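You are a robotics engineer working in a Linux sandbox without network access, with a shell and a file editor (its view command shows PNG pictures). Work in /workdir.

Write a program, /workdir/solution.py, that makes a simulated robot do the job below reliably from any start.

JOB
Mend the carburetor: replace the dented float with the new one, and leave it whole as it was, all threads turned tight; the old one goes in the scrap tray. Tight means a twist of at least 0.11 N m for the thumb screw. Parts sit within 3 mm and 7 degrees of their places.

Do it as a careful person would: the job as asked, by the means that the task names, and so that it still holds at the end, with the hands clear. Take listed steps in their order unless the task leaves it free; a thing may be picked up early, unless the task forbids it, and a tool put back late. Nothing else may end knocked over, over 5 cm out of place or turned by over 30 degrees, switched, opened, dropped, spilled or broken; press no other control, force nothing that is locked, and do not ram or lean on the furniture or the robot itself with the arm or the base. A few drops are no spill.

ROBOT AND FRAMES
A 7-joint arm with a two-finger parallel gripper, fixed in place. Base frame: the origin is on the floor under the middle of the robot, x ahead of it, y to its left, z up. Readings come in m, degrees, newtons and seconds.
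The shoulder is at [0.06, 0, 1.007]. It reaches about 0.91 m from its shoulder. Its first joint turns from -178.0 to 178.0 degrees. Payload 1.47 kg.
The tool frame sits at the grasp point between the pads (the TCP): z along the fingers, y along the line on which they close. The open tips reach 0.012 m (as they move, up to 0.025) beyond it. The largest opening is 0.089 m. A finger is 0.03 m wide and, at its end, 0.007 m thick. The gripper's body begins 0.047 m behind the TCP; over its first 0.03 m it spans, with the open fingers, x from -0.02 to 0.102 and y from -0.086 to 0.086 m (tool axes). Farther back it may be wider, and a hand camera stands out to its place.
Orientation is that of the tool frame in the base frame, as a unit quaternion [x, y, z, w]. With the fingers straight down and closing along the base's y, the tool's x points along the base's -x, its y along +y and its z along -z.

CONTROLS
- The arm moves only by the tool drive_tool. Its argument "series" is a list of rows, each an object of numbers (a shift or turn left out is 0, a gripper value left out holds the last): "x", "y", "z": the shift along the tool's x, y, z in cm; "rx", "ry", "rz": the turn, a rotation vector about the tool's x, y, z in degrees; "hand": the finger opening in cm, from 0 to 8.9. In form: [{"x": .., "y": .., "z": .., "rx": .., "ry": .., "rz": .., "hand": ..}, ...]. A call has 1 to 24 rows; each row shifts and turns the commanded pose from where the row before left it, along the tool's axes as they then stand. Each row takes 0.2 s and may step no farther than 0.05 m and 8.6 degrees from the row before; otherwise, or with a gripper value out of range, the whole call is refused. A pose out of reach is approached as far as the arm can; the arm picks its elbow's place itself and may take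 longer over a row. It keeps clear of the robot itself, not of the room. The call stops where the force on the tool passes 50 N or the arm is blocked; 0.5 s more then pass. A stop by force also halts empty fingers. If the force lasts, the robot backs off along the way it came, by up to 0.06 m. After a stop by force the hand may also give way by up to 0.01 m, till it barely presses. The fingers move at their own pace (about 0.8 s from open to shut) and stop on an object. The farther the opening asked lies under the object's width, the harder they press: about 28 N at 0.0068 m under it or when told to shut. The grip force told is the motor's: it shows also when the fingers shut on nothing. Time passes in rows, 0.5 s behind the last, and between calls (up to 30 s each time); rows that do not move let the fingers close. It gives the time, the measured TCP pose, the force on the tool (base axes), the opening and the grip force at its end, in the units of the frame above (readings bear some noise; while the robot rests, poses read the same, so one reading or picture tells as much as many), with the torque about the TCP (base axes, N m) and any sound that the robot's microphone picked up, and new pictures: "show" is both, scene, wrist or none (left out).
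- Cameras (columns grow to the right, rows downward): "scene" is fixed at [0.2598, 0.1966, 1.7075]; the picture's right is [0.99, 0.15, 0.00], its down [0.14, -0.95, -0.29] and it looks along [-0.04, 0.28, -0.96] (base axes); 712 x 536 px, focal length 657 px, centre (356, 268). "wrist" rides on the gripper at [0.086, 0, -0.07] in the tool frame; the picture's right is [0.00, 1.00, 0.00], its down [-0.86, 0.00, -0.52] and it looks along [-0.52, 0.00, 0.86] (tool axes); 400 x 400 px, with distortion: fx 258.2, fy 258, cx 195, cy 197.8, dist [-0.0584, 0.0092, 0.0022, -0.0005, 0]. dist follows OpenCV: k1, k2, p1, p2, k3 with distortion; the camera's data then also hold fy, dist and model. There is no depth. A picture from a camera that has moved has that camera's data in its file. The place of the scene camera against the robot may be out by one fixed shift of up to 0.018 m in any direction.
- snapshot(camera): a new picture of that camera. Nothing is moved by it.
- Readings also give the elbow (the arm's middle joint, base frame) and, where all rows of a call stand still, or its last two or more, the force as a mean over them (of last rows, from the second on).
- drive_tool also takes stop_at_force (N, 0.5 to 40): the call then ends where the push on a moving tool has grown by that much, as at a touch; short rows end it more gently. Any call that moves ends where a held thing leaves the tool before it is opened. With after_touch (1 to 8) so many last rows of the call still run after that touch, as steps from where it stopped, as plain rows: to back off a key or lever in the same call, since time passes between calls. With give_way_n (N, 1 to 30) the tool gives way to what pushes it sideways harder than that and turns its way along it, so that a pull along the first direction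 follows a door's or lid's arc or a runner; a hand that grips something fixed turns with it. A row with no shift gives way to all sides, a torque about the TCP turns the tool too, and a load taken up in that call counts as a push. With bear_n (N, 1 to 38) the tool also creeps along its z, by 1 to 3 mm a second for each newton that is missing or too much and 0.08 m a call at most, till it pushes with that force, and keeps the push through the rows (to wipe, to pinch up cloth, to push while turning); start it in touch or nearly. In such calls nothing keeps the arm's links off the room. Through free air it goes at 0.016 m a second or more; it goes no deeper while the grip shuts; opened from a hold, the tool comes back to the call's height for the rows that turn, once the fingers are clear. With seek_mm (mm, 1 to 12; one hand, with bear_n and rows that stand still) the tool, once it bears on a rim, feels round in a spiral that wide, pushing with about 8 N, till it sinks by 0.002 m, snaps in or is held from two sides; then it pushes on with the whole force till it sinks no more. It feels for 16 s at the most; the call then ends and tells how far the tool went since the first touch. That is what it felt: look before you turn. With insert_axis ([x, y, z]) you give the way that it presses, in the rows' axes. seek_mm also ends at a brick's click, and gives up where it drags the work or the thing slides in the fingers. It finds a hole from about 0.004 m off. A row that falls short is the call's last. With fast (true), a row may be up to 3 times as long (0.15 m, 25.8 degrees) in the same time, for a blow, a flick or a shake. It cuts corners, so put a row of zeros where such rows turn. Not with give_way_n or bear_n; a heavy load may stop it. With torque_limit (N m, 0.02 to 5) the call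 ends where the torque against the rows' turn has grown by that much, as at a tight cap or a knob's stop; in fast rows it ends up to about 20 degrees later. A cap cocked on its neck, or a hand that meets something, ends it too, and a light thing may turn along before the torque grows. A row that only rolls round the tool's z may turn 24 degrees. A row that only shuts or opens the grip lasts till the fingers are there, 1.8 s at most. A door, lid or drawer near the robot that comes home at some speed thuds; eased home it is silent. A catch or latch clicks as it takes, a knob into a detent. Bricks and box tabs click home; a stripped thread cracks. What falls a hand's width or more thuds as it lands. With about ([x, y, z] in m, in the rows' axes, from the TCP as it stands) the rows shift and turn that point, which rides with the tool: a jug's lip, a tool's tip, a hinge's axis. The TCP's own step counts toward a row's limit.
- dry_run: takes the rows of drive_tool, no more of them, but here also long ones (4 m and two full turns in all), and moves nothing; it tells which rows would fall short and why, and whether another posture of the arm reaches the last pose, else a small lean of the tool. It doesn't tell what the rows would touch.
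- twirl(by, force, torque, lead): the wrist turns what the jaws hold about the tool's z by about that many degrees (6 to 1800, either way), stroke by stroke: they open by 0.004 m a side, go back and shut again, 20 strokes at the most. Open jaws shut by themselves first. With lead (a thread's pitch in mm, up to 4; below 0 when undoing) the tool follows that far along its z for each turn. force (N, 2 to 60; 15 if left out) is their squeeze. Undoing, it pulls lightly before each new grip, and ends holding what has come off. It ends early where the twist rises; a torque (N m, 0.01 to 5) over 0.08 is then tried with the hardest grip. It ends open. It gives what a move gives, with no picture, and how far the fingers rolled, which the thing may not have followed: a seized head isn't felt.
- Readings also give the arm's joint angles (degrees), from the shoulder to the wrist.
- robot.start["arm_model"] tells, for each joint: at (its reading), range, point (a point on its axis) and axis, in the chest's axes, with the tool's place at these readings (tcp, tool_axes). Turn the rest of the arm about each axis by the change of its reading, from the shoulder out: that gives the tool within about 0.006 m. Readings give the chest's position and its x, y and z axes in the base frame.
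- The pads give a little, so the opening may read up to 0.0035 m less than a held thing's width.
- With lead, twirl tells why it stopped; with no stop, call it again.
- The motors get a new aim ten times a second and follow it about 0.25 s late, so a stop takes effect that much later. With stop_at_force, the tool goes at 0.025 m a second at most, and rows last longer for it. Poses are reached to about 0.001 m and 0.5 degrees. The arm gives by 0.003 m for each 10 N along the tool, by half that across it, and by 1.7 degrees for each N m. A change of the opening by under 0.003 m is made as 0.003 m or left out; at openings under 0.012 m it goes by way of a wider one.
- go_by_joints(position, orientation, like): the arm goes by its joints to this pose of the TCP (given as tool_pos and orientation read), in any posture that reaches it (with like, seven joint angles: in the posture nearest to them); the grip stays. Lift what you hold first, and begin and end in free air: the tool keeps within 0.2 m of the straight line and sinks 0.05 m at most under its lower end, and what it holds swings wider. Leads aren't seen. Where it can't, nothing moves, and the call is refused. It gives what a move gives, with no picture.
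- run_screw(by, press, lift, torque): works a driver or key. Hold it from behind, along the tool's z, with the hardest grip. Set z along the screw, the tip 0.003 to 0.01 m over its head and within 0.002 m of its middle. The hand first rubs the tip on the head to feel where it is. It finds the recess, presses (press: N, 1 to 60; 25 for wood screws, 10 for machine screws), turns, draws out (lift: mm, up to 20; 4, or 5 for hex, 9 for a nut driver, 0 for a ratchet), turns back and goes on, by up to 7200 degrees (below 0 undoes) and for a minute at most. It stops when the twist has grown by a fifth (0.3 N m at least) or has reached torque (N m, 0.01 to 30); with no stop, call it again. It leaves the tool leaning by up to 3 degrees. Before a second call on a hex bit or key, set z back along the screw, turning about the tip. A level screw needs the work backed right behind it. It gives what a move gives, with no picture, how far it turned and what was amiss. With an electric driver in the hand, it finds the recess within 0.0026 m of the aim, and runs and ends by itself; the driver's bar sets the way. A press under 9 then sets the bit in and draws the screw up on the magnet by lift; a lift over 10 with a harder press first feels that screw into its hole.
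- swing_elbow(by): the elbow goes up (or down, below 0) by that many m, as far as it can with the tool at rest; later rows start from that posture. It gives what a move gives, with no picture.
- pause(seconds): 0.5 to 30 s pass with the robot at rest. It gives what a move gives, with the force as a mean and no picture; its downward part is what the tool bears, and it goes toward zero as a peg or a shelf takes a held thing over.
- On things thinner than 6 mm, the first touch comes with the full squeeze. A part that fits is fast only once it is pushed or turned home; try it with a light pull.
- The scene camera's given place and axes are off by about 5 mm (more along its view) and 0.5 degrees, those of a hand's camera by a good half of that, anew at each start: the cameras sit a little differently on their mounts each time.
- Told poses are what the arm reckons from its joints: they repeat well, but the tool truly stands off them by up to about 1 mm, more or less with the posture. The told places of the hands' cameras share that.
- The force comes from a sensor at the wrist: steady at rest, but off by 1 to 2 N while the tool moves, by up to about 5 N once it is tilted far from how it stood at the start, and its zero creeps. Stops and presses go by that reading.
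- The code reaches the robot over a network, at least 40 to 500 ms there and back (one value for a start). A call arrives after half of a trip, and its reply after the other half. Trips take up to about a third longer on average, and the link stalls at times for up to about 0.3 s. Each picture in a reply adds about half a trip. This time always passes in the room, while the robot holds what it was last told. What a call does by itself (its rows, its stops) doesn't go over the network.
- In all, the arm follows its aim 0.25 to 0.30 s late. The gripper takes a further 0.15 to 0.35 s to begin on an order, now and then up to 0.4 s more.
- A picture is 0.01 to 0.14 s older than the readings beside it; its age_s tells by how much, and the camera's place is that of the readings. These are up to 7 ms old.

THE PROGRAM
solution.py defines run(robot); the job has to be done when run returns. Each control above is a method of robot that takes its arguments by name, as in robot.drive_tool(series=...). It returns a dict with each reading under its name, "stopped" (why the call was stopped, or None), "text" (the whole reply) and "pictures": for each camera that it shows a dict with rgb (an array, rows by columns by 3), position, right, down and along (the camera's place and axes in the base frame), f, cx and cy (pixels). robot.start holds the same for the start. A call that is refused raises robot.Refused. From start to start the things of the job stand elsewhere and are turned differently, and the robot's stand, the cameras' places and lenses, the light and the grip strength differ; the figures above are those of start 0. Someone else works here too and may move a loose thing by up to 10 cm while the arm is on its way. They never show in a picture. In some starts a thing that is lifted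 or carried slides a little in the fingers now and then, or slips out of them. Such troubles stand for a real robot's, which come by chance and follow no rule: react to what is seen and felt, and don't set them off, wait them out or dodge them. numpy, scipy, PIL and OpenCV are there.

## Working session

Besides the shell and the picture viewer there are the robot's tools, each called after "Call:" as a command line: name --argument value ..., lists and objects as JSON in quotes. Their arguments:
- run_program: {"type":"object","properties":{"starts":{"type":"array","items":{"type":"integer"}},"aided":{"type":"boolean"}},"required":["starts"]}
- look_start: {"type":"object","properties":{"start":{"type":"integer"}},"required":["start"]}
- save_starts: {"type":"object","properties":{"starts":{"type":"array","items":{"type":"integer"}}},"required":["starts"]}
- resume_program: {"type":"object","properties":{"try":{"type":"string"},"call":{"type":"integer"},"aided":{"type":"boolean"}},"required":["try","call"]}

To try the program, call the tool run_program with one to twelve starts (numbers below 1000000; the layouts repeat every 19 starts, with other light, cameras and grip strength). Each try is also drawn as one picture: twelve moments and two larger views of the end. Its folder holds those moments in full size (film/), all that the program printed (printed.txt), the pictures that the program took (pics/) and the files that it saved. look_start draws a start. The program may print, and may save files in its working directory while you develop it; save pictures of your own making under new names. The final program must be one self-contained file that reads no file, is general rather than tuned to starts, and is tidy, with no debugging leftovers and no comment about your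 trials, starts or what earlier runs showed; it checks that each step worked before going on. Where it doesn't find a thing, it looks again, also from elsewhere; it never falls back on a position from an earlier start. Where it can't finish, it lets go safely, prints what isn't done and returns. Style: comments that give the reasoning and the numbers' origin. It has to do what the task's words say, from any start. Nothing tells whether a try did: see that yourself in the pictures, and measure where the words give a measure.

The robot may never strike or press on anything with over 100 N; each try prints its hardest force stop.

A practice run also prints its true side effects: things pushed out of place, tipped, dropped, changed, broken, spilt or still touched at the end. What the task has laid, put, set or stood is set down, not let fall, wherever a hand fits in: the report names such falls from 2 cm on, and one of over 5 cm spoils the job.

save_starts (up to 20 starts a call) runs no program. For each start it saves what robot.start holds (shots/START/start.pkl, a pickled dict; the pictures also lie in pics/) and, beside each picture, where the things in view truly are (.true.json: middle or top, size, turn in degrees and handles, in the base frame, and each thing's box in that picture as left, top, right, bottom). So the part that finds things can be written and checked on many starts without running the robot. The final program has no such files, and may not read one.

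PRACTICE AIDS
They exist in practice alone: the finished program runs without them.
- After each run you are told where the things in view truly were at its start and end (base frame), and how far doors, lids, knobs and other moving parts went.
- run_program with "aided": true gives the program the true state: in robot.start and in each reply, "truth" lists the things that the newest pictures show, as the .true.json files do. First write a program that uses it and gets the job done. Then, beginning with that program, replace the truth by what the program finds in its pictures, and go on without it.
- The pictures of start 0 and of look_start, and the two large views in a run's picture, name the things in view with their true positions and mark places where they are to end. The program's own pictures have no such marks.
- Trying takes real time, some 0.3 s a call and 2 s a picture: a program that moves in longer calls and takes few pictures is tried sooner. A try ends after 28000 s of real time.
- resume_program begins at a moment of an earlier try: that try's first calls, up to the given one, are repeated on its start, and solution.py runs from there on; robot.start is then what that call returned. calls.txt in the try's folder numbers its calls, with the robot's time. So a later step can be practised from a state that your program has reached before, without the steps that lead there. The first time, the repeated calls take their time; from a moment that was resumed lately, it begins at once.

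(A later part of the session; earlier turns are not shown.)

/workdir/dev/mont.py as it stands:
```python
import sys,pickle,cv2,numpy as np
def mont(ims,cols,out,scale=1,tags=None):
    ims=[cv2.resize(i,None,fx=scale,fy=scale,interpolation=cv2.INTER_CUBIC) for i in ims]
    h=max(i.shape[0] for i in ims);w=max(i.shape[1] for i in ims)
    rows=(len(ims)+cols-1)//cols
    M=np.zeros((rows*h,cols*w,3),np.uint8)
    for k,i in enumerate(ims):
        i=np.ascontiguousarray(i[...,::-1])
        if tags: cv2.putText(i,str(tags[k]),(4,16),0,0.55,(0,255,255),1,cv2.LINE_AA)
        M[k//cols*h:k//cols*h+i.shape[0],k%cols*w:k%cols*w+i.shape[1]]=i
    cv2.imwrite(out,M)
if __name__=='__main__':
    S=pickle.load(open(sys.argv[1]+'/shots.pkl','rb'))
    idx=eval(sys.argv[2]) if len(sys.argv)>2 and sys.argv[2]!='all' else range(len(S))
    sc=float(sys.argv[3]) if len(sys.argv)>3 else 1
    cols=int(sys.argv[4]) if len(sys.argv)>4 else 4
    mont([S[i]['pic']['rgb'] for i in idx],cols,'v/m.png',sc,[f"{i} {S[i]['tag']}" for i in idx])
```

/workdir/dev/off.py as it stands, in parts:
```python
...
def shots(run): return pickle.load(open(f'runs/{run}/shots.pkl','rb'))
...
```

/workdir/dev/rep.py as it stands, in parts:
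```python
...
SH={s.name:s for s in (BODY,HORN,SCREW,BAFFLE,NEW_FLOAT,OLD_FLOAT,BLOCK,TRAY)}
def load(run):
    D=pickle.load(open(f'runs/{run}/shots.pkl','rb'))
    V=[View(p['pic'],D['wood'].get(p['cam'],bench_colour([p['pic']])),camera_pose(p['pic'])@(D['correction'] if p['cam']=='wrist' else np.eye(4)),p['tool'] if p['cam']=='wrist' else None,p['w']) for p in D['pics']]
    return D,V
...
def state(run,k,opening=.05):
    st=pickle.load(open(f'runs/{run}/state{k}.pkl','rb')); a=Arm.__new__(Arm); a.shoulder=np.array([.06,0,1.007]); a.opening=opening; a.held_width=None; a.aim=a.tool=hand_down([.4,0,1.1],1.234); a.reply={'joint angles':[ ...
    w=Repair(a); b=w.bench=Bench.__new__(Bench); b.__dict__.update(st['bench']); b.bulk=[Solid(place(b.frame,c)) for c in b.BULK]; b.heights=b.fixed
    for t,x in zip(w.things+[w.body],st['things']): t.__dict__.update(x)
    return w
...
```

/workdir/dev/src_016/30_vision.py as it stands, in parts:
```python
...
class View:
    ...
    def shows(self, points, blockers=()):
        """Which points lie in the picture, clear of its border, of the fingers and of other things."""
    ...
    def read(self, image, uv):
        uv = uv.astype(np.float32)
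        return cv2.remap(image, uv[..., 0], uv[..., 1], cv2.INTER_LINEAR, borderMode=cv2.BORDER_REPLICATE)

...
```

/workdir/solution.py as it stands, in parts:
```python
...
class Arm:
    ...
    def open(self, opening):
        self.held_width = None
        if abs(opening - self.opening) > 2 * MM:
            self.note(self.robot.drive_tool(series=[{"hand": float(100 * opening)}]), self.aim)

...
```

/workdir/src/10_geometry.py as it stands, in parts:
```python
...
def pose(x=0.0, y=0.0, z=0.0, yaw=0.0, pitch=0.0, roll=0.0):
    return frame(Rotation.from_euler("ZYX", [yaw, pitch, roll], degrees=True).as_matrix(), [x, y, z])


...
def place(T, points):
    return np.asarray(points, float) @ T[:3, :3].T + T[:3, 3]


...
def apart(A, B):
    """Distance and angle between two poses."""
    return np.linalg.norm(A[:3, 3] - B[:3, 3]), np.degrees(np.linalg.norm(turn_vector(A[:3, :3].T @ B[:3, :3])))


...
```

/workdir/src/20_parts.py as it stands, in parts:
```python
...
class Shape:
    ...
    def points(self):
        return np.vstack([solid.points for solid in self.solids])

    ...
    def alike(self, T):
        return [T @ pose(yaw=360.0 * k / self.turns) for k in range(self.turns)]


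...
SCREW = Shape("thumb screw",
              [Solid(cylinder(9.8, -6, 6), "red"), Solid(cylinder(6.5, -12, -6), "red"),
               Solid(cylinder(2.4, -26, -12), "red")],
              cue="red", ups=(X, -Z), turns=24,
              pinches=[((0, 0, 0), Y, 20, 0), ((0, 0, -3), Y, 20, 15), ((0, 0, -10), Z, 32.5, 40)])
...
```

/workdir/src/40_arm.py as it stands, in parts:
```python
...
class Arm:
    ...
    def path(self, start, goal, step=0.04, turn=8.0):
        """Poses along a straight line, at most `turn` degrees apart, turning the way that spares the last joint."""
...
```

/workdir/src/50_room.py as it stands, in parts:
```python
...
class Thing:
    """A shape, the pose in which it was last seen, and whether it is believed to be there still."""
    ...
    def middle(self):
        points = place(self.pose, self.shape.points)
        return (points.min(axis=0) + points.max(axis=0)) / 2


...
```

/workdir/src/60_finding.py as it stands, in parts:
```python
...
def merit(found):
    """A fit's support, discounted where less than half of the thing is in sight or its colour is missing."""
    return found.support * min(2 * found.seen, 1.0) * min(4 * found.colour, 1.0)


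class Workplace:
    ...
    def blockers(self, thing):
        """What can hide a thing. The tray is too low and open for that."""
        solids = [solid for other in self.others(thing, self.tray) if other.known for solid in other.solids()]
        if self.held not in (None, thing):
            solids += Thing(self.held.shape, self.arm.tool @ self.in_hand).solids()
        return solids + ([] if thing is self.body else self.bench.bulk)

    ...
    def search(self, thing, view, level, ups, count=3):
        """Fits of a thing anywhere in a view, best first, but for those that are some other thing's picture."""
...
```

```bash
cd /workdir && cat dev/debug.py dev/build.sh dev/rep.py dev/tr.sh dev/L.sh dev/sub.py; ls dev runs | head -120
```

```text
# ======== development logging (not in the final build) ========
import pickle as _pk, time as _tm, traceback as _tb, os as _os
_LOG=open('log.txt','w'); _S={'n':0,'clock':0,'pics':[],'truth':{},'work':None,'depth':0}
np.set_printoptions(precision=1,suppress=True,linewidth=220)
def _log(*a): print(f"{_S['n']:4d} {_S['clock']:6.1f}"+'  '*_S['depth'],*a,file=_LOG,flush=True)
def _d(T,ref=None):
    if T is None: return 'None'
    w=_S['work']
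    if ref is None: ref=w.bench.frame if w and w.bench else np.eye(4)
    T=inverse(ref)@T; return '[%.1f %.1f %.1f | %.1f %.1f %.1f]'%(*(T[:3,3]*1000),*Rotation.from_matrix(T[:3,:3]).as_euler('ZYX',degrees=True))
class _Proxy:
    def __init__(s,r): s.r=r; s.start=r.start; s.Refused=r.Refused
    def __getattr__(s,name):
        def call(**kw):
            o=getattr(s.r,name)(**kw); _S['n']+=1; _S['clock']=o.get('clock',_S['clock'])
            if name=='snapshot':
                a=_S['work'].arm; p=o['pictures'][kw['camera']]
                _S['pics'].append(dict(pic=p,tool=a.tool,w=a.opening,cam=kw['camera'],truth=o.get('truth'),n=_S['n'],tag=_S.get('step',''),fits=[]))
                t=o.get('truth'); t=t['things'] if isinstance(t,dict) else t
                _S['truth']=t or []
                _log('PIC',len(_S['pics'])-1)
            elif name=='dry_run': 'would fall short' in o and _log('dry',o['text'][:150])
            else:
                T=frame(Rotation.from_quat(o['orientation']).as_matrix(),o['tool_pos'])
                _log(name[:5],len(kw.get('series',[])),{k:v for k,v in kw.items() if k not in('series','position','orientation','like')} or '',_d(T),'F',o['contact_force'],'w',o['grip_width'],'J7',o['joint angles'][6],(o['stopped'] or '')[:90],
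                     {k:v for k,v in o.items() if k not in('clock','tool_pos','orientation','contact_force','grip_width','joint angles','stopped','text','pictures','truth','elbow','chest position','chest axes','mean force','stops so far','stopped in row 2',"joints allow a turn about the tool's z of")+(('ft_torque','grip_force') if name!='twirl' else ())} or '')
            return o
        return call
def _truth(thing,T=None):
    w=_S['work']; nm={'baffle':'bowl baffle'}.get(thing.shape.name,thing.shape.name)
    c=[x for x in _S['truth'] if x['name']==nm and 'centre' in x]
    if not c or not w.bench or (thing.pose is None and T is None): return ''
    T=w.pose_of(thing) if T is None else T
    x=min(c,key=lambda x:np.linalg.norm(np.array(x['centre'])-T[:3,3]))
    m=place(T,(thing.shape.points.min(0)+thing.shape.points.max(0))/2)
    return 'TRUTH-est %s yaw %.0f tilt %s'%((np.array(x['centre'])-m)@w.bench.frame[:3,:3]*1000,wrap(x['yaw']-bearing(w.bench.frame[:3,0])),x.get('tilt'))
def _wrap(cls,name,after=None):
    f=getattr(cls,name)
    def g(self,*a,**k):
        lab=name+' '+' '.join(x.shape.name if isinstance(x,Thing) else type(x).__name__ for x in a if isinstance(x,(Thing,Seat,Bin,Parking)))
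        if after is None: _log('>',lab); _S['step']=lab
        _S['depth']+=1; t=_tm.process_time()
        try: r=f(self,*a,**k)
        except Exception as e:
            _S['depth']-=1
            if not hasattr(e,'told'): _log('!!',lab,type(e).__name__,e); e.told=1
            raise
        _S['depth']-=1
        if after: _log('=',lab,after(self,r,*a),'cpu %.1f'%(_tm.process_time()-t) if _tm.process_time()-t>.5 else '')
        return r
    setattr(cls,name,g)
_fit0=fit
def fit(shape,T,views,*a,**k):
    f=_fit0(shape,T,views,*a,**k); _S['last']=f; _S.setdefault('fits',[]).append(f); del _S['fits'][:-6]; return f
def _mark(views,thing,T):
    for p in _S['pics'][-len(views):]: p['fits'].append((thing.shape.name,T))
def _f(f): return 'sup %.2f seen %.2f col %.2f'%(f.support,f.seen,f.colour)
_wrap(Repair,'lower',lambda s,r,t,g:f'{r} gap {1000*(s.pose_of(s.held)[2,3]-t[2,3]):.1f} target {_d(t)}')
for _n in ('bring','pick','put','check','locate','recover','survey','unscrew','screw_in'): _wrap(Repair,_n)
_wrap(Repair,'refit',lambda s,r,t,v,*a:(_mark(v,t,_S['last'].pose),f"{r} {_d(_S['last'].pose)} {_f(_S['last'])} {_truth(t)}")[1])
def _conf(s,t,v,f=Repair.confirm):
    b=t.pose
    try: f(s,t,v)
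    finally:
        F=_S['last']; _mark([v],t,F.pose); _log('= confirm',t.shape.name,t.known,_d(b),'d',(F.pose-b)[:3,3]@s.bench.frame[:3,:3]*1000,'%.1f'%apart(b,F.pose)[1],_f(F),_truth(t))
Repair.confirm=_conf
_wrap(Repair,'regard',lambda s,r,v:(_mark([v],s.held,s.arm.tool@s.in_hand),f"{_d(s.in_hand,np.eye(4))} taken {_d(s.as_taken,np.eye(4))} {_rg(s)} {_truth(s.held)}")[1])
def _rg(s):
    o=[]
    for L in (_S['fits'][:3],_S['fits'][3:]):
        f=max(L,key=lambda f:f.support); D=inverse(s.arm.tool)@f.pose
        o.append('(%.2f %s %.1f)'%(f.support,(D-s.as_taken)[:3,3]*1000,np.degrees(turn_vector(D[:3,:3]@s.as_taken[:3,:3].T)[1])))
    return ' '.join(o)
_wrap(Repair,'refine',lambda s,r,t,T,v:(_mark(v,t,r.pose),f"{_d(r.pose)} {_f(r)} {_truth(t,r.pose)}")[1])
_wrap(Repair,'search',lambda s,r,t,*a:' '.join(_d(f.pose)+'%.2f'%merit(f) for f in r[:2]))
_wrap(Repair,'recognise',lambda s,r,t,p,v:f"{_d(r)}")
_wrap(Repair,"plan",lambda s,r,t,g:f"{r.thing.shape.name if r.thing is not t else str()} grip {_d(r.grip.tool,np.eye(4))} cost {r.grip.cost}+{r.start.cost:.0f}+{r.end.cost:.0f} tool {_d(r.start.pose@r.grip.tool)} to {_d(r.end.pose@r.grip.tool)} open {r.start.opening} -> {type(r.goal).__name__}")
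_run0=run
def _save():
    w=_S['work']; _pk.dump(dict(pics=_S['pics'],correction=w.arm.correction,wood=w.arm.wood,C=w.bench.frame if w.bench else None),open('shots.pkl','wb'))
_steps0=Repair.steps
RESUME=None
def _steps(self):
    _S['work']=self; out=[]; L=_steps0(self); first=0
    if RESUME:
        st=_pk.load(open(RESUME,'rb')); first=st['k']; _S['n']=st['n']+_S.get('extra',0)
        self.arm.correction,self.arm.wood=st['correction'],st['wood']
        b=self.bench=Bench.__new__(Bench); b.__dict__.update(st['bench']); b.bulk=[Solid(place(b.frame,c)) for c in b.BULK]; b.furnish([])
        for t,x in zip(self.things+[self.body],st['things']): t.__dict__.update(x)
    for k,(name,f) in enumerate(L):
        def g(f=f,k=k,name=name):
            if k:
                _pk.dump(dict(k=k,n=_S['n'],correction=self.arm.correction,wood=self.arm.wood,bench={a:v for a,v in self.bench.__dict__.items() if a not in('bulk','heights','padded')},things=[{a:v for a,v in t.__dict__.items() if a!='shape'} for t in self.things+[self.body]]),open(f'state{k}.pkl','wb'))
            _log('#### STEP',k,name); f()
            if k==0: _log('cal',_d(self.arm.correction,np.eye(4)),'C',_d(self.body.pose,np.eye(4)),[(t.shape.name,_d(t.pose)) for t in (self.tray,self.block,self.new_float)])
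        out.append((name,g))
    return out[first:LAST]
LAST=None
Repair.steps=_steps
def run(robot):
    P=_Proxy(robot)
    if RESUME:
        P.start=dict(robot.start)
        if 'tool_pos' not in P.start: P.start.update(robot.pause(seconds=0.5)); _S['extra']=1
        if 'arm_model' not in P.start: P.start['arm_model']={'point':[[0.06,0,0]]}
    try: _run0(P)
    except Exception: _log(_tb.format_exc()); print(_tb.format_exc()[-600:])
    finally: _save()
#!/bin/bash
# usage: build.sh [final] | build.sh [python lines appended]
cd /workdir
python3 - "$@" <<'P'
import sys,glob
s='\n\n'.join(open(f).read().strip('\n')+'\n' for f in sorted(glob.glob('src/[0-9]*.py')))
s=s.replace('"""\n\n\nimport','"""\n\nimport')
if sys.argv[1:]!=['final']: s+=open('dev/debug.py').read()+'\n'.join(sys.argv[1:])+'\n'
open('solution.py','w').write(s); compile(s,'solution.py','exec'); print(len(s.split('\n')),'lines')
P
exec(open('dev/off.py').read())
SH={s.name:s for s in (BODY,HORN,SCREW,BAFFLE,NEW_FLOAT,OLD_FLOAT,BLOCK,TRAY)}
def load(run):
    D=pickle.load(open(f'runs/{run}/shots.pkl','rb'))
    V=[View(p['pic'],D['wood'].get(p['cam'],bench_colour([p['pic']])),camera_pose(p['pic'])@(D['correction'] if p['cam']=='wrist' else np.eye(4)),p['tool'] if p['cam']=='wrist' else None,p['w']) for p in D['pics']]
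    return D,V
def byn(D,n): return [i for i,p in enumerate(D['pics']) if p['n']==n][0]
def show(run,ns,whole=False,cols=4,size=400):
    D,V=load(run); idx=[byn(D,n) for n in ns]
    mont([draw(V[i],[(SH[a],T) for a,T in D['pics'][i]['fits']],whole=whole,size=size) for i in idx],cols,'v/m.png',1,[f"{n} {D['pics'][i]['tag']}" for n,i in zip(ns,idx)])
def state(run,k,opening=.05):
    st=pickle.load(open(f'runs/{run}/state{k}.pkl','rb')); a=Arm.__new__(Arm); a.shoulder=np.array([.06,0,1.007]); a.opening=opening; a.held_width=None; a.aim=a.tool=hand_down([.4,0,1.1],1.234); a.reply={'joint angles':[0]*7}; a.reaches=lambda p:True
    w=Repair(a); b=w.bench=Bench.__new__(Bench); b.__dict__.update(st['bench']); b.bulk=[Solid(place(b.frame,c)) for c in b.BULK]; b.heights=b.fixed
    for t,x in zip(w.things+[w.body],st['things']): t.__dict__.update(x)
    return w
if __name__=='__main__' and len(sys.argv)>2:
    show(sys.argv[1],eval(sys.argv[2]),len(sys.argv)>3 and sys.argv[3]=='w',size=int(sys.argv[4]) if len(sys.argv)>4 else 400)
#!/bin/bash
# troubles of a run: tr.sh 018 [max lines each]
for d in $(ls -d /workdir/runs/$1_start* | sort -V); do echo "== ${d##*start}"; awk '/#### STEP/{s=$5} /!!|left the tool/{ $2="s" s; print}' $d/log.txt | sed 's/ F \[.*left the tool.*/ SLIP/; s/Trouble //; s/thumb screw/screw/g' | grep -v "slipped out" | cut -c1-120 | awk '{k=$0; sub(/^[0-9]+ /,"",k); if(c[k]++==0){o[n++]=k; f[k]=$1}} END{for(i=0;i<n;i++) print "  " f[o[i]], o[i], (c[o[i]]>1?"x" c[o[i]]:"")}' | head -${2:-8}; done
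#!/bin/bash
# L.sh run from to [width]
W=400 /workdir/dev/lg.sh $1 | awk -v a=$2 -v b=$3 '$1>=a && $1<=b' | sed "s/cpu.*//; s/{'bear_n[^}]*}/SEEK/; s/taken [^]]*] //; s/^ *\([0-9]*\) [0-9.]*/\1/; s/-0\b\([^.]\)/0\1/g; s/screw block/block/g; s/ 0 0\]/]/g; s/would fall short: row [0-9, ]*//" | cut -c1-${4:-170}
def sub(f,a,b,n=1):
    f='/workdir/'+f; s=open(f).read(); assert a in s,(f,a[:80]); open(f,'w').write(s.replace(a,b) if n==0 else s.replace(a,b,n))
dev:
L.sh
ba.py
base.py
build.sh
c1.npy
c19.npy
c20.npy
c22.npy
c23.npy
c24.npy
c25.npy
c26.npy
c29.npy
c32.npy
c33.npy
c34.npy
c35.npy
caltest.py
col.py
d1.py
d2.py
d3.py
debug.py
dims.py
e1.py
geo.py
lg.sh
mont.py
off.py
rep.py
src_016
sub.py
t1.py
t10.py
t11.py
t12.py
t13.py
t14.py
t15.py
t2.py
t3.py
t4.py
t5.py
t6.py
t7.py
t8.py
t9.py
tr.sh

runs:
002_start1
003_start1
004_start1
005_start1
006_start1
007_start1
008_start1
009_start19
009_start20
009_start22
009_start23
009_start24
009_start25
009_start26
009_start29
009_start32
009_start33
009_start34
009_start35
010_start1
011_start1
012_start1
013_start1
014_start1
015_start1
016_start0
016_start2
016_start3
016_start4
016_start5
016_start6
017_start0
018_start10
018_start11
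018_start12
018_start13
018_start14
018_start15
018_start16
018_start17
018_start18
018_start7
018_start8
018_start9
019_start12
020_start12
```

```bash
cd /workdir && cat dev/off.py dev/lg.sh; cat dev/t12.py; ls runs/019_start12 runs/020_start12; cp -r src dev/src_018
```

```text
import sys,glob,pickle; sys.path.insert(0,'dev')
exec(''.join(open(f).read() for f in sorted(glob.glob('src/[0-8]*.py'))))
from mont import mont
np.set_printoptions(precision=2,suppress=True,linewidth=200)
def shots(run): return pickle.load(open(f'runs/{run}/shots.pkl','rb'))
def views(S,c,wood=None):
    fix=frame(turn_matrix(c[3:6]),c[:3]); wood=bench_colour([s['pic'] for s in S]) if wood is None else wood
    mount=np.mean([inverse(frame(s['R'],s['p']))@camera_pose(s['pic']) for s in S],0); u,_,vt=np.linalg.svd(mount[:3,:3]); mount[:3,:3]=u@vt
    return [View(s['pic'],wood,camera_pose(s['pic'])@fix,camera_pose(s['pic'])@inverse(mount),s['w']) for s in S]
def desc(T,C=np.eye(4)):
    T=inverse(C)@T; return np.r_[T[:3,3]*1000,Rotation.from_matrix(T[:3,:3]).as_euler('ZYX',degrees=True)]
def draw(v,items,size=480,margin=12,whole=False):
    E=[e for sh,T in items for e in visible_edges(sh,T,v,())[0]]
    uv=np.vstack([v.project(e[0]) for e in E]) if E and not whole else np.array([[12,12],[388,388.]])
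    c=(uv.min(0)+uv.max(0))/2; h=max((uv.max(0)-uv.min(0)).max()/2+margin,20); k=size/(2*h)
    M=np.array([[k,0,size/2-k*c[0]],[0,k,size/2-k*c[1]]])
    im=cv2.warpAffine(v.rgb,M,(size,size),flags=cv2.INTER_CUBIC); im=(255*(im/255.)**.7).astype(np.uint8)
    for P,n,cue in E:
        px=v.project(P); off,good=find_edges(v,cue,px,n,2.5)
        for p,o,g in zip(px,off,good):
            q=M@[*p,1]; cv2.circle(im,(int(q[0]*4),int(q[1]*4)),5,(0,255,255) if g and abs(o)<1.2 else (255,0,255),-1,cv2.LINE_AA,2)
    return im
#!/bin/bash
# short log: lg.sh run; drops plain drives and pictures
grep -v "PIC\| drive [0-9]* .*J7 [-0-9.]* *$" /workdir/runs/$1*/log.txt | sed "s/stopped in row [0-9]*: the force on the tool changed.*/TOUCH/; s/thumb screw/screw/g; s/TRUTH-est/T/; s/\.0\b//g; s/{'stop_at_force': \([0-9]*\)}/f\1/; s/  */ /g; s/{'by.*lead': -\?1[^}]*}//" | cut -c1-${W:-190}
# Monte Carlo: can a dropped thing be brought to its goal by planning alone?
import sys,time,warnings; warnings.simplefilter('ignore'); args=sys.argv[1:]; sys.argv=['x']
exec(open('dev/rep.py').read())
from multiprocessing import Pool
def trial(a):
    run,k,name,seed=a; rng=np.random.default_rng(seed); w=state(run,k); C=w.bench.frame
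    t={'screw':w.screws[0],'float':w.new_float,'baffle':w.baffle,'horn':w.horn}[name]
    goal={'screw':Thread(w.body,SCREW_HOLES[0]),'float':Seat(w.body,FLOAT_HOME,.009),'baffle':Seat(w.body,BAFFLE_HOME,.006),'horn':Seat(w.body,np.eye(4),.007)}[name]
    w.bench.furnish(w.others(t))
    while True:
        up=t.shape.ups[rng.choice(len(t.shape.ups),p={'screw':[.85,.15],'float':[.4,.1,.4,.05,.05],'baffle':[.3,.6,.1],'horn':[1]}[name])]
        T=t.shape.stood(C@pose(rng.uniform(-.2 if name!='screw' else -.1,.26),rng.uniform(-.17,.14),0,yaw=rng.uniform(0,360))@turned_up(up),w.bench.z)
        if w.bench.clearance(place(T,part_points(t.shape)))>-.0005: break
    t.pose=T; seq=[]; t0=time.process_time()
    for _ in range(8):
        try: m=w.plan(t,goal)
        except Trouble: seq.append('FAIL'); break
        seq.append(type(m.goal).__name__[:3]+('*' if m.thing is not t else '')+'%d/%d'%(180-lean(m.start.pose@m.grip.tool),180-lean(m.end.pose@m.grip.tool)))
        if m.goal is goal: break
        P=m.end.pose; m.thing.pose=P if isinstance(m.goal,Seat) else m.thing.shape.stood(m.thing.shape.settled(P)[1],w.bench.z)
    else: seq.append('FAIL')
    return desc(T,C).round().astype(int).tolist(),up.tolist(),seq,round(time.process_time()-t0)
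if __name__=='__main__':
    run,k,name,n=args
    with Pool() as p: R=p.map(trial,[(run,int(k),name,s) for s in range(int(n))],1)
    from collections import Counter
    print(Counter(' '.join(x[:3] for x in r[2]) for r in R).most_common(),'cpu max',max(r[3] for r in R))
    for r in [r for r in R if 'FAIL' in r[2]][:12]+R[:3]: print(r)
runs/019_start12:
calls.txt
film
film.png
log.txt
pics
printed.txt
shots.pkl
solution.py

runs/020_start12:
calls.txt
film
film.png
log.txt
pics
printed.txt
shots.pkl
solution.py
```

```bash
cd /workdir && dev/tr.sh 018 12; dev/tr.sh 016 8
```

```text
== 7
== 8
  88 s2 drive 24 [109.4 68.7 92.1 | 143.3 -0.3 -179.7] SLIP 
  175 s2 !! locate screw block Lost the screw block was not found x2
  203 s2 !! pick screw the hand met something beside the screw 
== 9
  306 s7 !! pick baffle the baffle is not where it was 
  426 s10 drive 5 [150.3 96.9 68.3 | 77.5 10.3 172.1] SLIP 
  515 s10 !! put Seat the arm cannot put the screw down like that 
  519 s10 drive 19 [192.7 -2.2 -19.7 | 83.7 -23.6 179.9] SLIP 
  655 s10 !! locate screw block Lost the screw block was not found 
== 10
== 11
== 12
  300 s6 !! plan new float Seat OutOfReach there is no way to take the new float x30
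== 13
== 14
  327 s8 !! pick air horn the air horn is not where it was 
  359 s8 !! locate air horn OutOfReach the arm cannot bring the camera there x31
== 15
  302 s6 !! pick new float the new float is not where it was 
  407 s9 !! pick screw the screw is not where it was 
  433 s9 !! locate screw block OutOfReach the arm cannot bring the camera there 
== 16
== 17
  399 s9 !! pick screw the screw is caught 
  402 s9 drive 2 [47.2 -36.4 72.9 | 124.6 13.1 179.4] SLIP 
== 18
  72 s1 !! pick screw the screw is not where it was 
  88 s1 !! locate screw OutOfReach the arm cannot bring the camera there x2
  148 s1 !! locate screw Lost the screw was not found 
  221 s2 !! put Seat OutOfReach the arm fell short 
  230 s2 !! pick screw the screw is not where it was 
  337 s2 !! locate screw block Lost the screw block was not found x2
== 0
  44 s1 !! put Seat the arm did not arrive: out of reach x12
  67 s1 !! bring screw Seat the arm did not arrive: out of reach 
  68 s1 !! put Anywhere the arm did not arrive: out of reach x3
== 2
== 3
  220 s6 drive 4 [-116.4 -131.4 39.7 | -22.3 0.1 179.9] SLIP 
  238 s6 !! put Layover the arm did not arrive: out of reach x10
  257 s6 !! bring new float Seat the arm did not arrive: out of reach 
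  258 s6 !! put Anywhere the arm did not arrive: out of reach x3
== 4
  43 s1 drive 24 [138.8 43.9 66.0 | 103.9 0.6 -179.8] SLIP 
  50 s1 !! plan screw Seat there is no room to take the screw x11
  121 s1 !! bring screw Seat there is no room to take the screw 
== 5
== 6
  43 s1 !! put Seat the arm did not arrive: out of reach x12
  66 s1 !! bring screw Seat the arm did not arrive: out of reach 
  67 s1 !! put Anywhere the arm did not arrive: out of reach x3
```

```bash
cd /workdir && tail -25 runs/020_start12/solution.py; cat runs/020_start12/printed.txt | head; python3 - <<'P'
import pickle
D=pickle.load(open('runs/018_start8/shots.pkl','rb'))
p=D['pics'][20]; print({k:(v if k!='rgb' else v.shape) for k,v in p['pic'].items()}); print(p['truth'])
P
```

```text
    return out[first:LAST]
LAST=None
Repair.steps=_steps
def run(robot):
    P=_Proxy(robot)
    if RESUME:
        P.start=dict(robot.start)
        if 'tool_pos' not in P.start: P.start.update(robot.pause(seconds=0.5)); _S['extra']=1
        if 'arm_model' not in P.start: P.start['arm_model']={'point':[[0.06,0,0]]}
    try: _run0(P)
    except Exception: _log(_tb.format_exc()); print(_tb.format_exc()[-600:])
    finally: _save()
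RESUME='/workdir/runs/018_start12/state1.pkl'
def _exp(self):
    arm=self.arm; C=self.bench.frame; pt=self.block.middle(); R=arm.robot.r
    t=[x for x in R.snapshot(camera='scene')['truth'] if x['name']=='screw block'][0]; T=pose(*t['centre'][:2],self.bench.z,yaw=t['yaw'])
    for twist,tilt in ((65,12),(0,20),(-65,12),(65,12),(0,20)):
        self.travel(looking_at(pt,arm.azimuth(pt)+twist,tilt,0.18)); goal=looking_at(pt,arm.azimuth(pt)+twist,tilt,0.18)
        _log('moved',twist,(arm.tool-goal)[:3,3]@C[:3,:3]*1000,arm.reply['clock'])
        for k in range(4):
            if k==3: R.pause(seconds=1.5)
            o=R.snapshot(camera='wrist'); v=arm.view_of(o['pictures']['wrist']); f=fit(BLOCK,T,[v])
            _log('   ',[x for x in o if x not in('pictures','truth','stopped','text')] if k==0 and twist==65 else '',(o['pictures']['wrist']['position']-place(goal,(.0863,0,-.0696)))@C[:3,:3]*1000,o['pictures']['wrist']['age_s'],'err',(f.pose-T)[:3,3]@C[:3,:3]*1000)
_st1=Repair.steps
Repair.steps=lambda self:(_st1(self),[('x',lambda:_exp(self))])[1]
{'position': array([0.6197, 0.4036, 0.9683]), 'right': array([ 0.8635, -0.5043,  0.0031]), 'down': array([-0.4323, -0.7371,  0.5195]), 'along': array([-0.2597, -0.45  , -0.8544]), 'f': 258.2, 'cx': 195.0, 'cy': 197.8, 'fy': 258.0, 'dist': array([-0.0584,  0.0092,  0.0022, -0.0005,  0.    ]), 'model': 'radial', 'age_s': 0.052, 'rgb': (400, 400, 3)}
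[{'name': 'new float', 'centre': [0.572, 0.157, 0.73], 'size': [0.042, 0.041, 0.021], 'yaw': 93.0, 'tilt': 0, 'foot_top_z': [0.72, 0.741]}, {'name': 'air horn', 'centre': [0.616, 0.28, 0.854], 'size': [0.12, 0.12, 0.038], 'yaw': -90.0, 'tilt': 0, 'foot_top_z': [0.835, 0.873]}, {'name': 'thumb screw', 'centre': [0.576, 0.33, 0.843], 'size': [0.02, 0.02, 0.033], 'yaw': -90.0, 'tilt': 0, 'foot_top_z': [0.827, 0.86]}, {'name': 'thumb screw', 'centre': [0.71, 0.087, 0.74], 'size': [0.02, 0.02, 0.033], 'yaw': -164.0, 'tilt': 0, 'foot_top_z': [0.724, 0.757]}, {'name': 'scrap', 'top': [0.487, 0.259, 0.724], 'size': [0.124, 0.094], 'yaw': -7.0}, {'name': 'scrap tray', 'centre': [0.487, 0.259, 0.734], 'size': [0.13, 0.1, 0.028], 'yaw': -7.0, 'tilt': 0, 'foot_top_z': [0.72, 0.748]}, {'name': 'screw block', 'centre': [0.71, 0.11, 0.729], 'size': [0.08, 0.04, 0.018], 'yaw': -90.0, 'tilt': 0, 'foot_top_z': [0.72, 0.738]}, {'name': 'leaflet', 'centre': [0.917, 0.351, 0.853], 'size': [0.42, 0.193, 0.265], 'yaw': -92.0, 'tilt': 0, 'foot_top_z': [0.72, 0.985]}]
```

```bash
cd /workdir && cut -c1-200 runs/020_start12/log.txt | grep -v "drive\|dry" | head -40; ls runs/018_start8/
```

```text
  24   34.2 moved 65 [-0.6 -0.2  0.8] 34.2
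  24   34.2     ['taken'] [-0.4 -0.   0.9] 0.048 err [ 0.2 -0.1 -0. ]
  24   34.2      [-0.3 -0.   0.9] 0.048 err [ 0. -0. -0.]
  24   34.2      [-0.3 -0.   0.9] 0.025 err [-0.1  0.  -0. ]
  24   34.2      [-0.3 -0.1  1.1] 0.032 err [ 0.  -0.1 -0. ]
  26   39.4 moved 0 [-0.2  0.   0.7] 39.4
  26   39.4      [-0.   0.1  1.3] 0.031 err [-0.5  0.  -0. ]
  26   39.4      [-0.  -0.1  0.8] 0.031 err [-0.4 -0.2 -0. ]
  26   39.4      [0.1 0.1 1. ] 0.042 err [-0.6 -0.  -0. ]
  26   39.4      [-0.   0.2  1. ] 0.026 err [-0.6 -0.  -0. ]
  30   46.2 moved -65 [ 0.1 -0.1  0.1] 46.2
  30   46.2      [-0.2  0.6  0.4] 0.035 err [-0.9  0.1 -0. ]
  30   46.2      [-0.3  0.7  0.5] 0.035 err [-0.8  0.1 -0. ]
  30   46.2      [-0.3  0.7  0.5] 0.045 err [-0.8  0.1 -0. ]
  30   46.2      [-0.2  0.7  0.5] 0.053 err [-0.8  0.1 -0. ]
  32   53.0 moved 65 [0.1 0.2 0.1] 53.0
  32   53.0     ['taken'] [-0.2  0.9  0.3] 0.025 err [-0.1  0.4 -0. ]
  32   53.0      [-0.3  0.9  0.4] 0.035 err [-0.   0.3 -0. ]
  32   53.0      [-0.5  0.9  0.3] 0.045 err [-0.1  0.3 -0. ]
  32   53.0      [-0.3  0.9  0.3] 0.03 err [ 0.   0.4 -0. ]
  34   58.3 moved 0 [-0.5 -0.2  0.5] 58.3
  34   58.3      [-0.4  1.   0.6] 0.022 err [-0.5  0.1 -0. ]
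  34   58.3      [-0.4  1.   0.5] 0.022 err [-0.5  0.  -0. ]
  34   58.3      [-0.4  1.   0.5] 0.033 err [-0.5  0.  -0. ]
  34   58.3      [-0.4  1.1  0.5] 0.05 err [-0.5  0.1 -0. ]
  34   58.3 > recover 
calls.txt
film
film.png
log.txt
pics
printed.txt
shots.pkl
solution.py
state1.pkl
state2.pkl
```

```bash
cd /workdir && for f in runs/018_start*/log.txt; do awk -v F=${f:14:2} '/#### STEP/{s=$5} /> put /{n=0;sk=0} /seek_mm/{sk++} /stop_at_force.: 3/{n++} /= lower/{ printf "%s s%s %s gap %s pecks %d seeks %d\n",F,s,$5=="Seat"||$5=="Thread"||$5=="Parking"||$5=="Bin"||$5=="Layover"?$6:$5,$8,n,sk}' $f; done | awk '{k=$2" "$3" p"$7" k"$9; c[k]++; g[k]=g[k]" "$5} END{for(k in c) print k, c[k], g[k]}' | sort -V
```

```text
s1 True p1 k0 10  -1.1 -1.2 0.4 -0.8 -1.0 -0.5 -0.0 1.1 1.1 0.8
s1 True p1 k1 2  -0.5 -0.9
s2 True p1 k0 4  1.1 -0.5 1.8 -2.0
s2 True p1 k1 12  0.1 -1.5 -1.2 0.8 -0.3 -2.5 -4.4 -4.1 0.3 5.8 1.4 -0.9
s3 True p1 k0 10  -0.1 0.1 0.3 0.1 0.2 -0.4 0.3 0.3 3.6 0.2
s4 True p1 k0 10  0.1 0.0 -0.5 0.4 -0.1 0.3 0.2 -0.1 0.4 0.5
s5 True p1 k0 10  0.7 -0.8 -0.6 -0.8 -4.4 -0.3 2.7 -0.1 -0.7 -0.5
s6 True p1 k0 10  -0.2 0.8 3.9 0.9 0.3 -1.3 1.2 0.5 -0.0 0.5
s6 True p1 k1 2  0.5 0.2
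s6 True p3 k0 1  0.6
s7 True p1 k0 9  0.3 0.2 0.1 -0.5 -0.7 -0.0 0.5 -0.1 -0.1
s8 True p1 k0 1  0.6
s8 True p1 k1 3  -0.5 -2.3 -2.8
s8 True p2 k0 2  3.1 0.3
s8 True p2 k1 2  -0.2 -0.0
s9 True p1 k0 3  -0.0 -0.6 -1.5
s9 True p1 k1 5  -1.5 -0.9 -1.2 -2.3 -1.5
s10 Anywhere p1 k0 1  5.9
s10 True p1 k0 4  0.4 -1.4 -1.4 -0.6
s10 True p1 k1 6  -1.6 0.1 -1.7 -1.3 -6.0 0.8
```

```bash
cd /workdir && dev/L.sh 018_start18 40 75 200 | grep -v "search\|twirl\|dry"; echo; dev/L.sh 018_start9 500 650 190 | grep -v "search\|twirl\|dry" | head -70
```

```text
40 = confirm screw True [50.1 -39.8 18 | -59.9] d [ 0. -1.4 -0. ] 3.3 sup 0.88 seen 0.76 col 0.95 T [ 0.1 -0.3 -0.5] yaw 0 tilt 0
41 > unscrew screw
47 > put Seat
53 = regard [0 0 17.1 | 180 0 180] (0.88 [-0.1 -0.1 1.1] 0) (0.88 [-0. -0.2 1.3] -2) T [ 0.1 -0.6 -1.2] yaw -91 tilt 1 
53 = confirm block True [170.5 94.2 -115 | 179.9] d [-0.2 0.2 0. ] 0.1 sup 0.97 seen 1.00 col 1.00 T [-0.9 -1.3 -0.4] yaw 0 tilt 0
55 = regard [0 0 17.1 | 180 0 180] (0.73 [-0. -0.1 1.8] 0) (0.84 [-0. -0.1 1.9] -2.5) T [ 0.2 -0.4 -0.7] yaw -91 tilt 1 
55 = confirm block True [170.4 94.3 -115 | 180] d [-0.2 0.1 0. ] 0.1 sup 0.96 seen 0.73 col 1.00 T [-0.7 -1.4 -0.4] yaw 0 tilt 0
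57 drive 21 f3 [192.3 94.3 -66.8 | 90 0.3 180] F [-0.3, -0.1, 0.3] w 0.02 J7 6.3 TOUCH
57 = lower Seat True gap 1.1 target [192.3 94.3 -85 | -90] 
59 > check screw Seat
68 = refit block True [171.5 94.5 -115 | -179.9] sup 0.80 seen 0.83 col 1.00 T [-1.9 -1.5 -0.4] yaw 0 tilt 0 
68 = refine screw [190.7 93.6 -92.2 | -100.9] sup 0.68 seen 0.61 col 0.94 T [0.8 0.1 6.7] yaw -91 tilt 0 
69 = plan screw Seat grip [0 0 22.1 | 180 0 180] cost 17.5+0+0 tool [190.7 93.6 -70.1 | 79.1 0 -180] to [193.5 94.5 -62.9 | 90.1 0 -180] open 0.032 -> Seat 
69 > pick screw
72 = confirm screw False [190.7 93.6 -92.2 | -100.9] d [-0.5 -4.9 0. ] 1.2 sup 1.00 seen 0.58 col 1.00 T [0.8 0.1 6.7] yaw -91 tilt 0
72 !! pick screw Trouble the screw is not where it was
72 > recover 
72 > locate screw

505 = refine screw [175.6 -62.6 -105.2 | 100.2 -90 7.4] sup 0.93 seen 1.00 col 0.96 T [-1.3 -0.7 0.7] yaw 18 tilt 90 
505 = recognise screw [175.6 -62.6 -105.2 | 100.2 -90 7.4] 
506 = plan screw Thread grip [-18 0 15.2 | 180 30 180] cost 37.5+68+30 tool [180.2 -77 -87.2 | 107.6 -60 -180] to [203 111.9 -62.8 | 77.2 30 180] open 0.032 -> Seat 
506 > pick screw
509 = confirm screw True [175.6 -62.6 -105.2 | -79.8 90 -7.4] d [0.3 0.1 0. ] 0.4 sup 0.90 seen 1.00 col 0.97 T [-1.5 -0.8 0.7] yaw 18 tilt 90
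512 = confirm screw True [175.8 -62.5 -105.2 | -79.8 90 -7.4] d [ 0.1 -0. 0. ] 0.6 sup 0.97 seen 1.00 col 0.96 T [-1.5 -0.7 0.7] yaw 18 tilt 90
514 > put Seat
515 !! put Seat Trouble the arm cannot put the screw down like that
515 > recover 
516 > put Seat
519 drive 19 [192.7 -2.2 -19.7 | 83.7 -23.6 179.9] F [1.3, -1.1, -0.1] w 0 J7 35.9 stopped in row 8: the held thing left the tool; the commanded pose is now the measured one {'stopped in row
519 !! put Seat Trouble it slipped out of the fingers
519 > recover 
519 > locate screw
528 = refine screw [189.1 -4.3 -105.2 | 100.7 -90 -12.5] sup 0.99 seen 1.00 col 0.97 T [-0.9 0.5 0.7] yaw -2 tilt 90 
528 = recognise screw [189.1 -4.3 -105.2 | 100.7 -90 -12.5] 
529 = plan screw Thread grip [18 0 15.2 | 0 30 180] cost 37.5+71+31 tool [188.6 -19.5 -87.2 | 88.2 -60 180] to [211.2 107.6 -62.8 | 47.2 30 180] open 0.032 -> Seat 
529 > pick screw
533 = confirm screw True [189.1 -4.3 -105.2 | 100.7 -90 -12.5] d [ 0.1 0.3 -0. ] 0.7 sup 0.90 seen 1.00 col 0.97 T [-0.9 0.4 0.7] yaw -2 tilt 90
536 = confirm screw True [189.2 -4.2 -105.2 | 100.7 -90 -12.5] d [0.3 0.1 0. ] 0.1 sup 0.97 seen 1.00 col 0.97 T [-1.1 0.3 0.7] yaw -2 tilt 90
538 > put Seat
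543 = regard [-8.3 0 22.4 | 0 30 180] (0.77 [ 1.2 1. -0.5] 0) (0.83 [-2.3 1.1 5. ] 10.6) T [0.8 0.6 0.4] yaw 4 tilt 1 
543 = confirm block True [177 93.5 -115 | -177.8] d [ 0.2 -0.2 -0. ] 0.2 sup 1.00 seen 1.00 col 0.97 T [-1.2 -0.2 0.6] yaw 2 tilt 0
545 = regard [-8.3 0 22.4 | 0 30 180] (0.93 [ 0.6 1. -0. ] 0) (0.95 [0.6 1. 0. ] -0.4) T [ 0.3 -0. -0.2] yaw 4 tilt 1 
545 = confirm block True [177.1 93.4 -115 | -177.7] d [ 0.5 -0.3 0. ] 0.3 sup 0.98 seen 0.84 col 0.94 T [-1.4 -0.1 0.6] yaw 2 tilt 0
547 drive 15 f3 [212 108 -56.6 | 47.3 30.1 -179.7] F [1.2, -0.6, 0.1] w 0.0192 J7 45.2 TOUCH
548 = regard [-8.3 0 22.4 | 0 30 180] (0.91 [0.2 1. 0.1] 0) (0.92 [-0.2 1. 0.5] -1.4) T [0.5 0.5 0.4] yaw 4 tilt 1 
549 drive 2 SEEK [212.3 108.1 -68.8 | 47.6 30.5 -179.4] F [1.3, -0.7, 0.4] w 0.0192 J7 44.6 stopped in row 2: it sank and bears again, or is held from two sides; the commanded pose i {'the t
549 = lower Seat True gap -6 target [199.4 94.2 -78 | 47.4] 
551 > locate screw
560 = refine screw [201.2 94.9 -85 | 76] sup 0.78 seen 0.96 col 0.97 T [-1.2 -0.8 0.4] yaw 4 tilt 0 
560 = recognise screw [201.2 94.9 -85 | 76] 
560 > locate block
569 = refine block [158.6 92.8 -115 | -178.3] sup 0.49 seen 0.86 col 1.00 T [19.4 0.4 0.6] yaw 2 tilt 0 
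569 = recognise block None 
581 = refine block [424 -97.6 -125.7 | -179] sup 0.41 seen 1.00 col 1.00 T [-246. 190.8 11.2] yaw 2 tilt 0 
581 = recognise block None 
597 = refine block [424.2 -97.2 -124.6 | -179.2] sup 0.45 seen 1.00 col 1.00 T [-246.2 190.4 10.2] yaw 2 tilt 0 
597 = recognise block None 
615 = refine block [-75.9 -244.6 -122.2 | 179.9] sup 0.22 seen 0.98 col 1.00 T [253.8 337.8 7.7] yaw 2 tilt 0 
615 = recognise block None 
628 = refine block [-71.7 -182.5 -74.7 | -179.5] sup 0.32 seen 0.76 col 1.00 
628 = recognise block None 
638 = refine block [-19.8 -191.5 -129 | -179.8 -0.1 12] sup 0.34 seen 0.94 col 1.00 T [197.8 282.9 14.8] yaw 2 tilt 0 
638 = recognise block None 
```

```bash
cd /workdir && sed -i 's/^import pickle as _pk, time as _tm, traceback as _tb, os as _os$/import pickle as _pk, time as _tm, traceback as _tb, os as _os, warnings as _w; _w.simplefilter("ignore")/' dev/debug.py && cat > dev/t16.py <<'P'
# benchmark of the search in single pictures against truth
import sys,time,warnings; warnings.simplefilter('ignore'); args=sys.argv[1:]; sys.argv=['x']
exec(open('dev/rep.py').read())
from multiprocessing import Pool
NM={'bowl baffle':'baffle'}
def true_things(p,w):
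    out=[]
    for t in p['truth'] or []:
        sh=SH.get(NM.get(t['name'],t['name']))
        if sh is None or 'centre' not in t: continue
        mid=(sh.points.min(0)+sh.points.max(0))/2
        T=pose(*t['centre'],yaw=t['yaw'])@pose(*-mid)
        out.append((sh,T,t))
    return out
def job(a):
    run,name,every,lo,hi=a; D,V=load(run); w=state(run,1); res=[]; k=0
    for p,v in zip(D['pics'],V):
        if p['cam']!='wrist' or p['n']<6: continue
        tt=true_things(p,w)
        for sh,T,t in tt:
            if sh.name!=name or t['tilt']>3 or t['foot_top_z'][0]>w.bench.z+.006: continue
            if not lo<np.linalg.norm(v.eye-T[:3,3])<hi: continue
            th=[x for x in w.things if x.shape is sh][0]
            for x in w.things: x.known=False; x.pose=None
            for s2,T2,t2 in tt:
                if T2 is not T and t2['tilt']<3:
                    x=[x for x in w.things if x.shape is s2 and x is not th and x.pose is None]
                    if x: x[0].pose=T2; x[0].known=True
            if v.shows(place(T,sh.points),w.blockers(th)).mean()<.7 or p['w']<.08 and p['tag'].startswith(('put','scr','uns')): continue
            k+=1
            if k%every: continue
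            t0=time.process_time(); f=w.search(th,v,w.bench.z,sh.ups[:1]); dt=time.process_time()-t0
            err=[np.linalg.norm(Thing(sh,x.pose).middle()[:2]-np.array(t['centre'][:2]))*1000 for x in f]
            ang=[min(apart(S,T)[1] for S in sh.alike(x.pose)) for x in f]
            good=[i for i in range(len(f)) if err[i]<6 and (ang[i]<8 or sh is SCREW)]
            bad=[i for i in range(len(f)) if err[i]>15]
            res.append((run,p['n'],good[0] if good else -1,merit(f[good[0]]) if good else 0,merit(f[bad[0]]) if bad else 0,dt))
    return res
if __name__=='__main__':
    name,every,lo,hi=args[0],int(args[1]),float(args[2]),float(args[3])
    runs=[os.path.basename(r) for r in sorted(glob.glob('runs/018_*'))] if (os:=__import__('os')) else 0
    with Pool(2) as p: R=sum(p.map(job,[(r,name,every,lo,hi) for r in runs],1),[])
    A=np.array([r[2:] for r in R]); print(name,'n',len(R),'first',(A[:,0]==0).sum(),'missing',(A[:,0]<0).sum(),'merit pct',np.percentile(A[A[:,0]>=0,1],[0,5,25,50]),'false pct',np.percentile(A[:,2],[50,90,100]),'cpu %.1f'%A[:,3].mean())
    print([(r[0][9:],r[1],r[2]) for r in R if r[2]!=0][:14])
P
export OMP_NUM_THREADS=1; time (timeout 280 python3 dev/t16.py "screw block" 3 0.15 0.7; timeout 280 python3 dev/t16.py "air horn" 2 0.15 0.7)
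```

```text
screw block n 171 first 32 missing 139 merit pct [0.95 1.   1.   1.  ] false pct [0.35 0.47 0.57] cpu 0.7
[('10', 37, -1), ('10', 69, -1), ('10', 107, -1), ('10', 230, -1), ('10', 295, -1), ('10', 334, -1), ('10', 371, -1), ('11', 62, -1), ('11', 99, -1), ('11', 142, -1), ('11', 336, -1), ('12', 68, -1), ('12', 145, -1), ('12', 178, -1)]
air horn n 71 first 4 missing 67 merit pct [0.47 0.48 0.51 0.72] false pct [0.29 0.36 0.45] cpu 1.8
[('10', 135, -1), ('10', 192, -1), ('11', 139, -1), ('11', 307, -1), ('12', 136, -1), ('12', 190, -1), ('13', 142, -1), ('14', 163, -1), ('14', 330, -1), ('14', 336, -1), ('14', 368, -1), ('14', 399, -1), ('14', 405, -1), ('14', 437, -1)]
real	2m59.412s
user	4m31.430s
sys	0m4.395s
```

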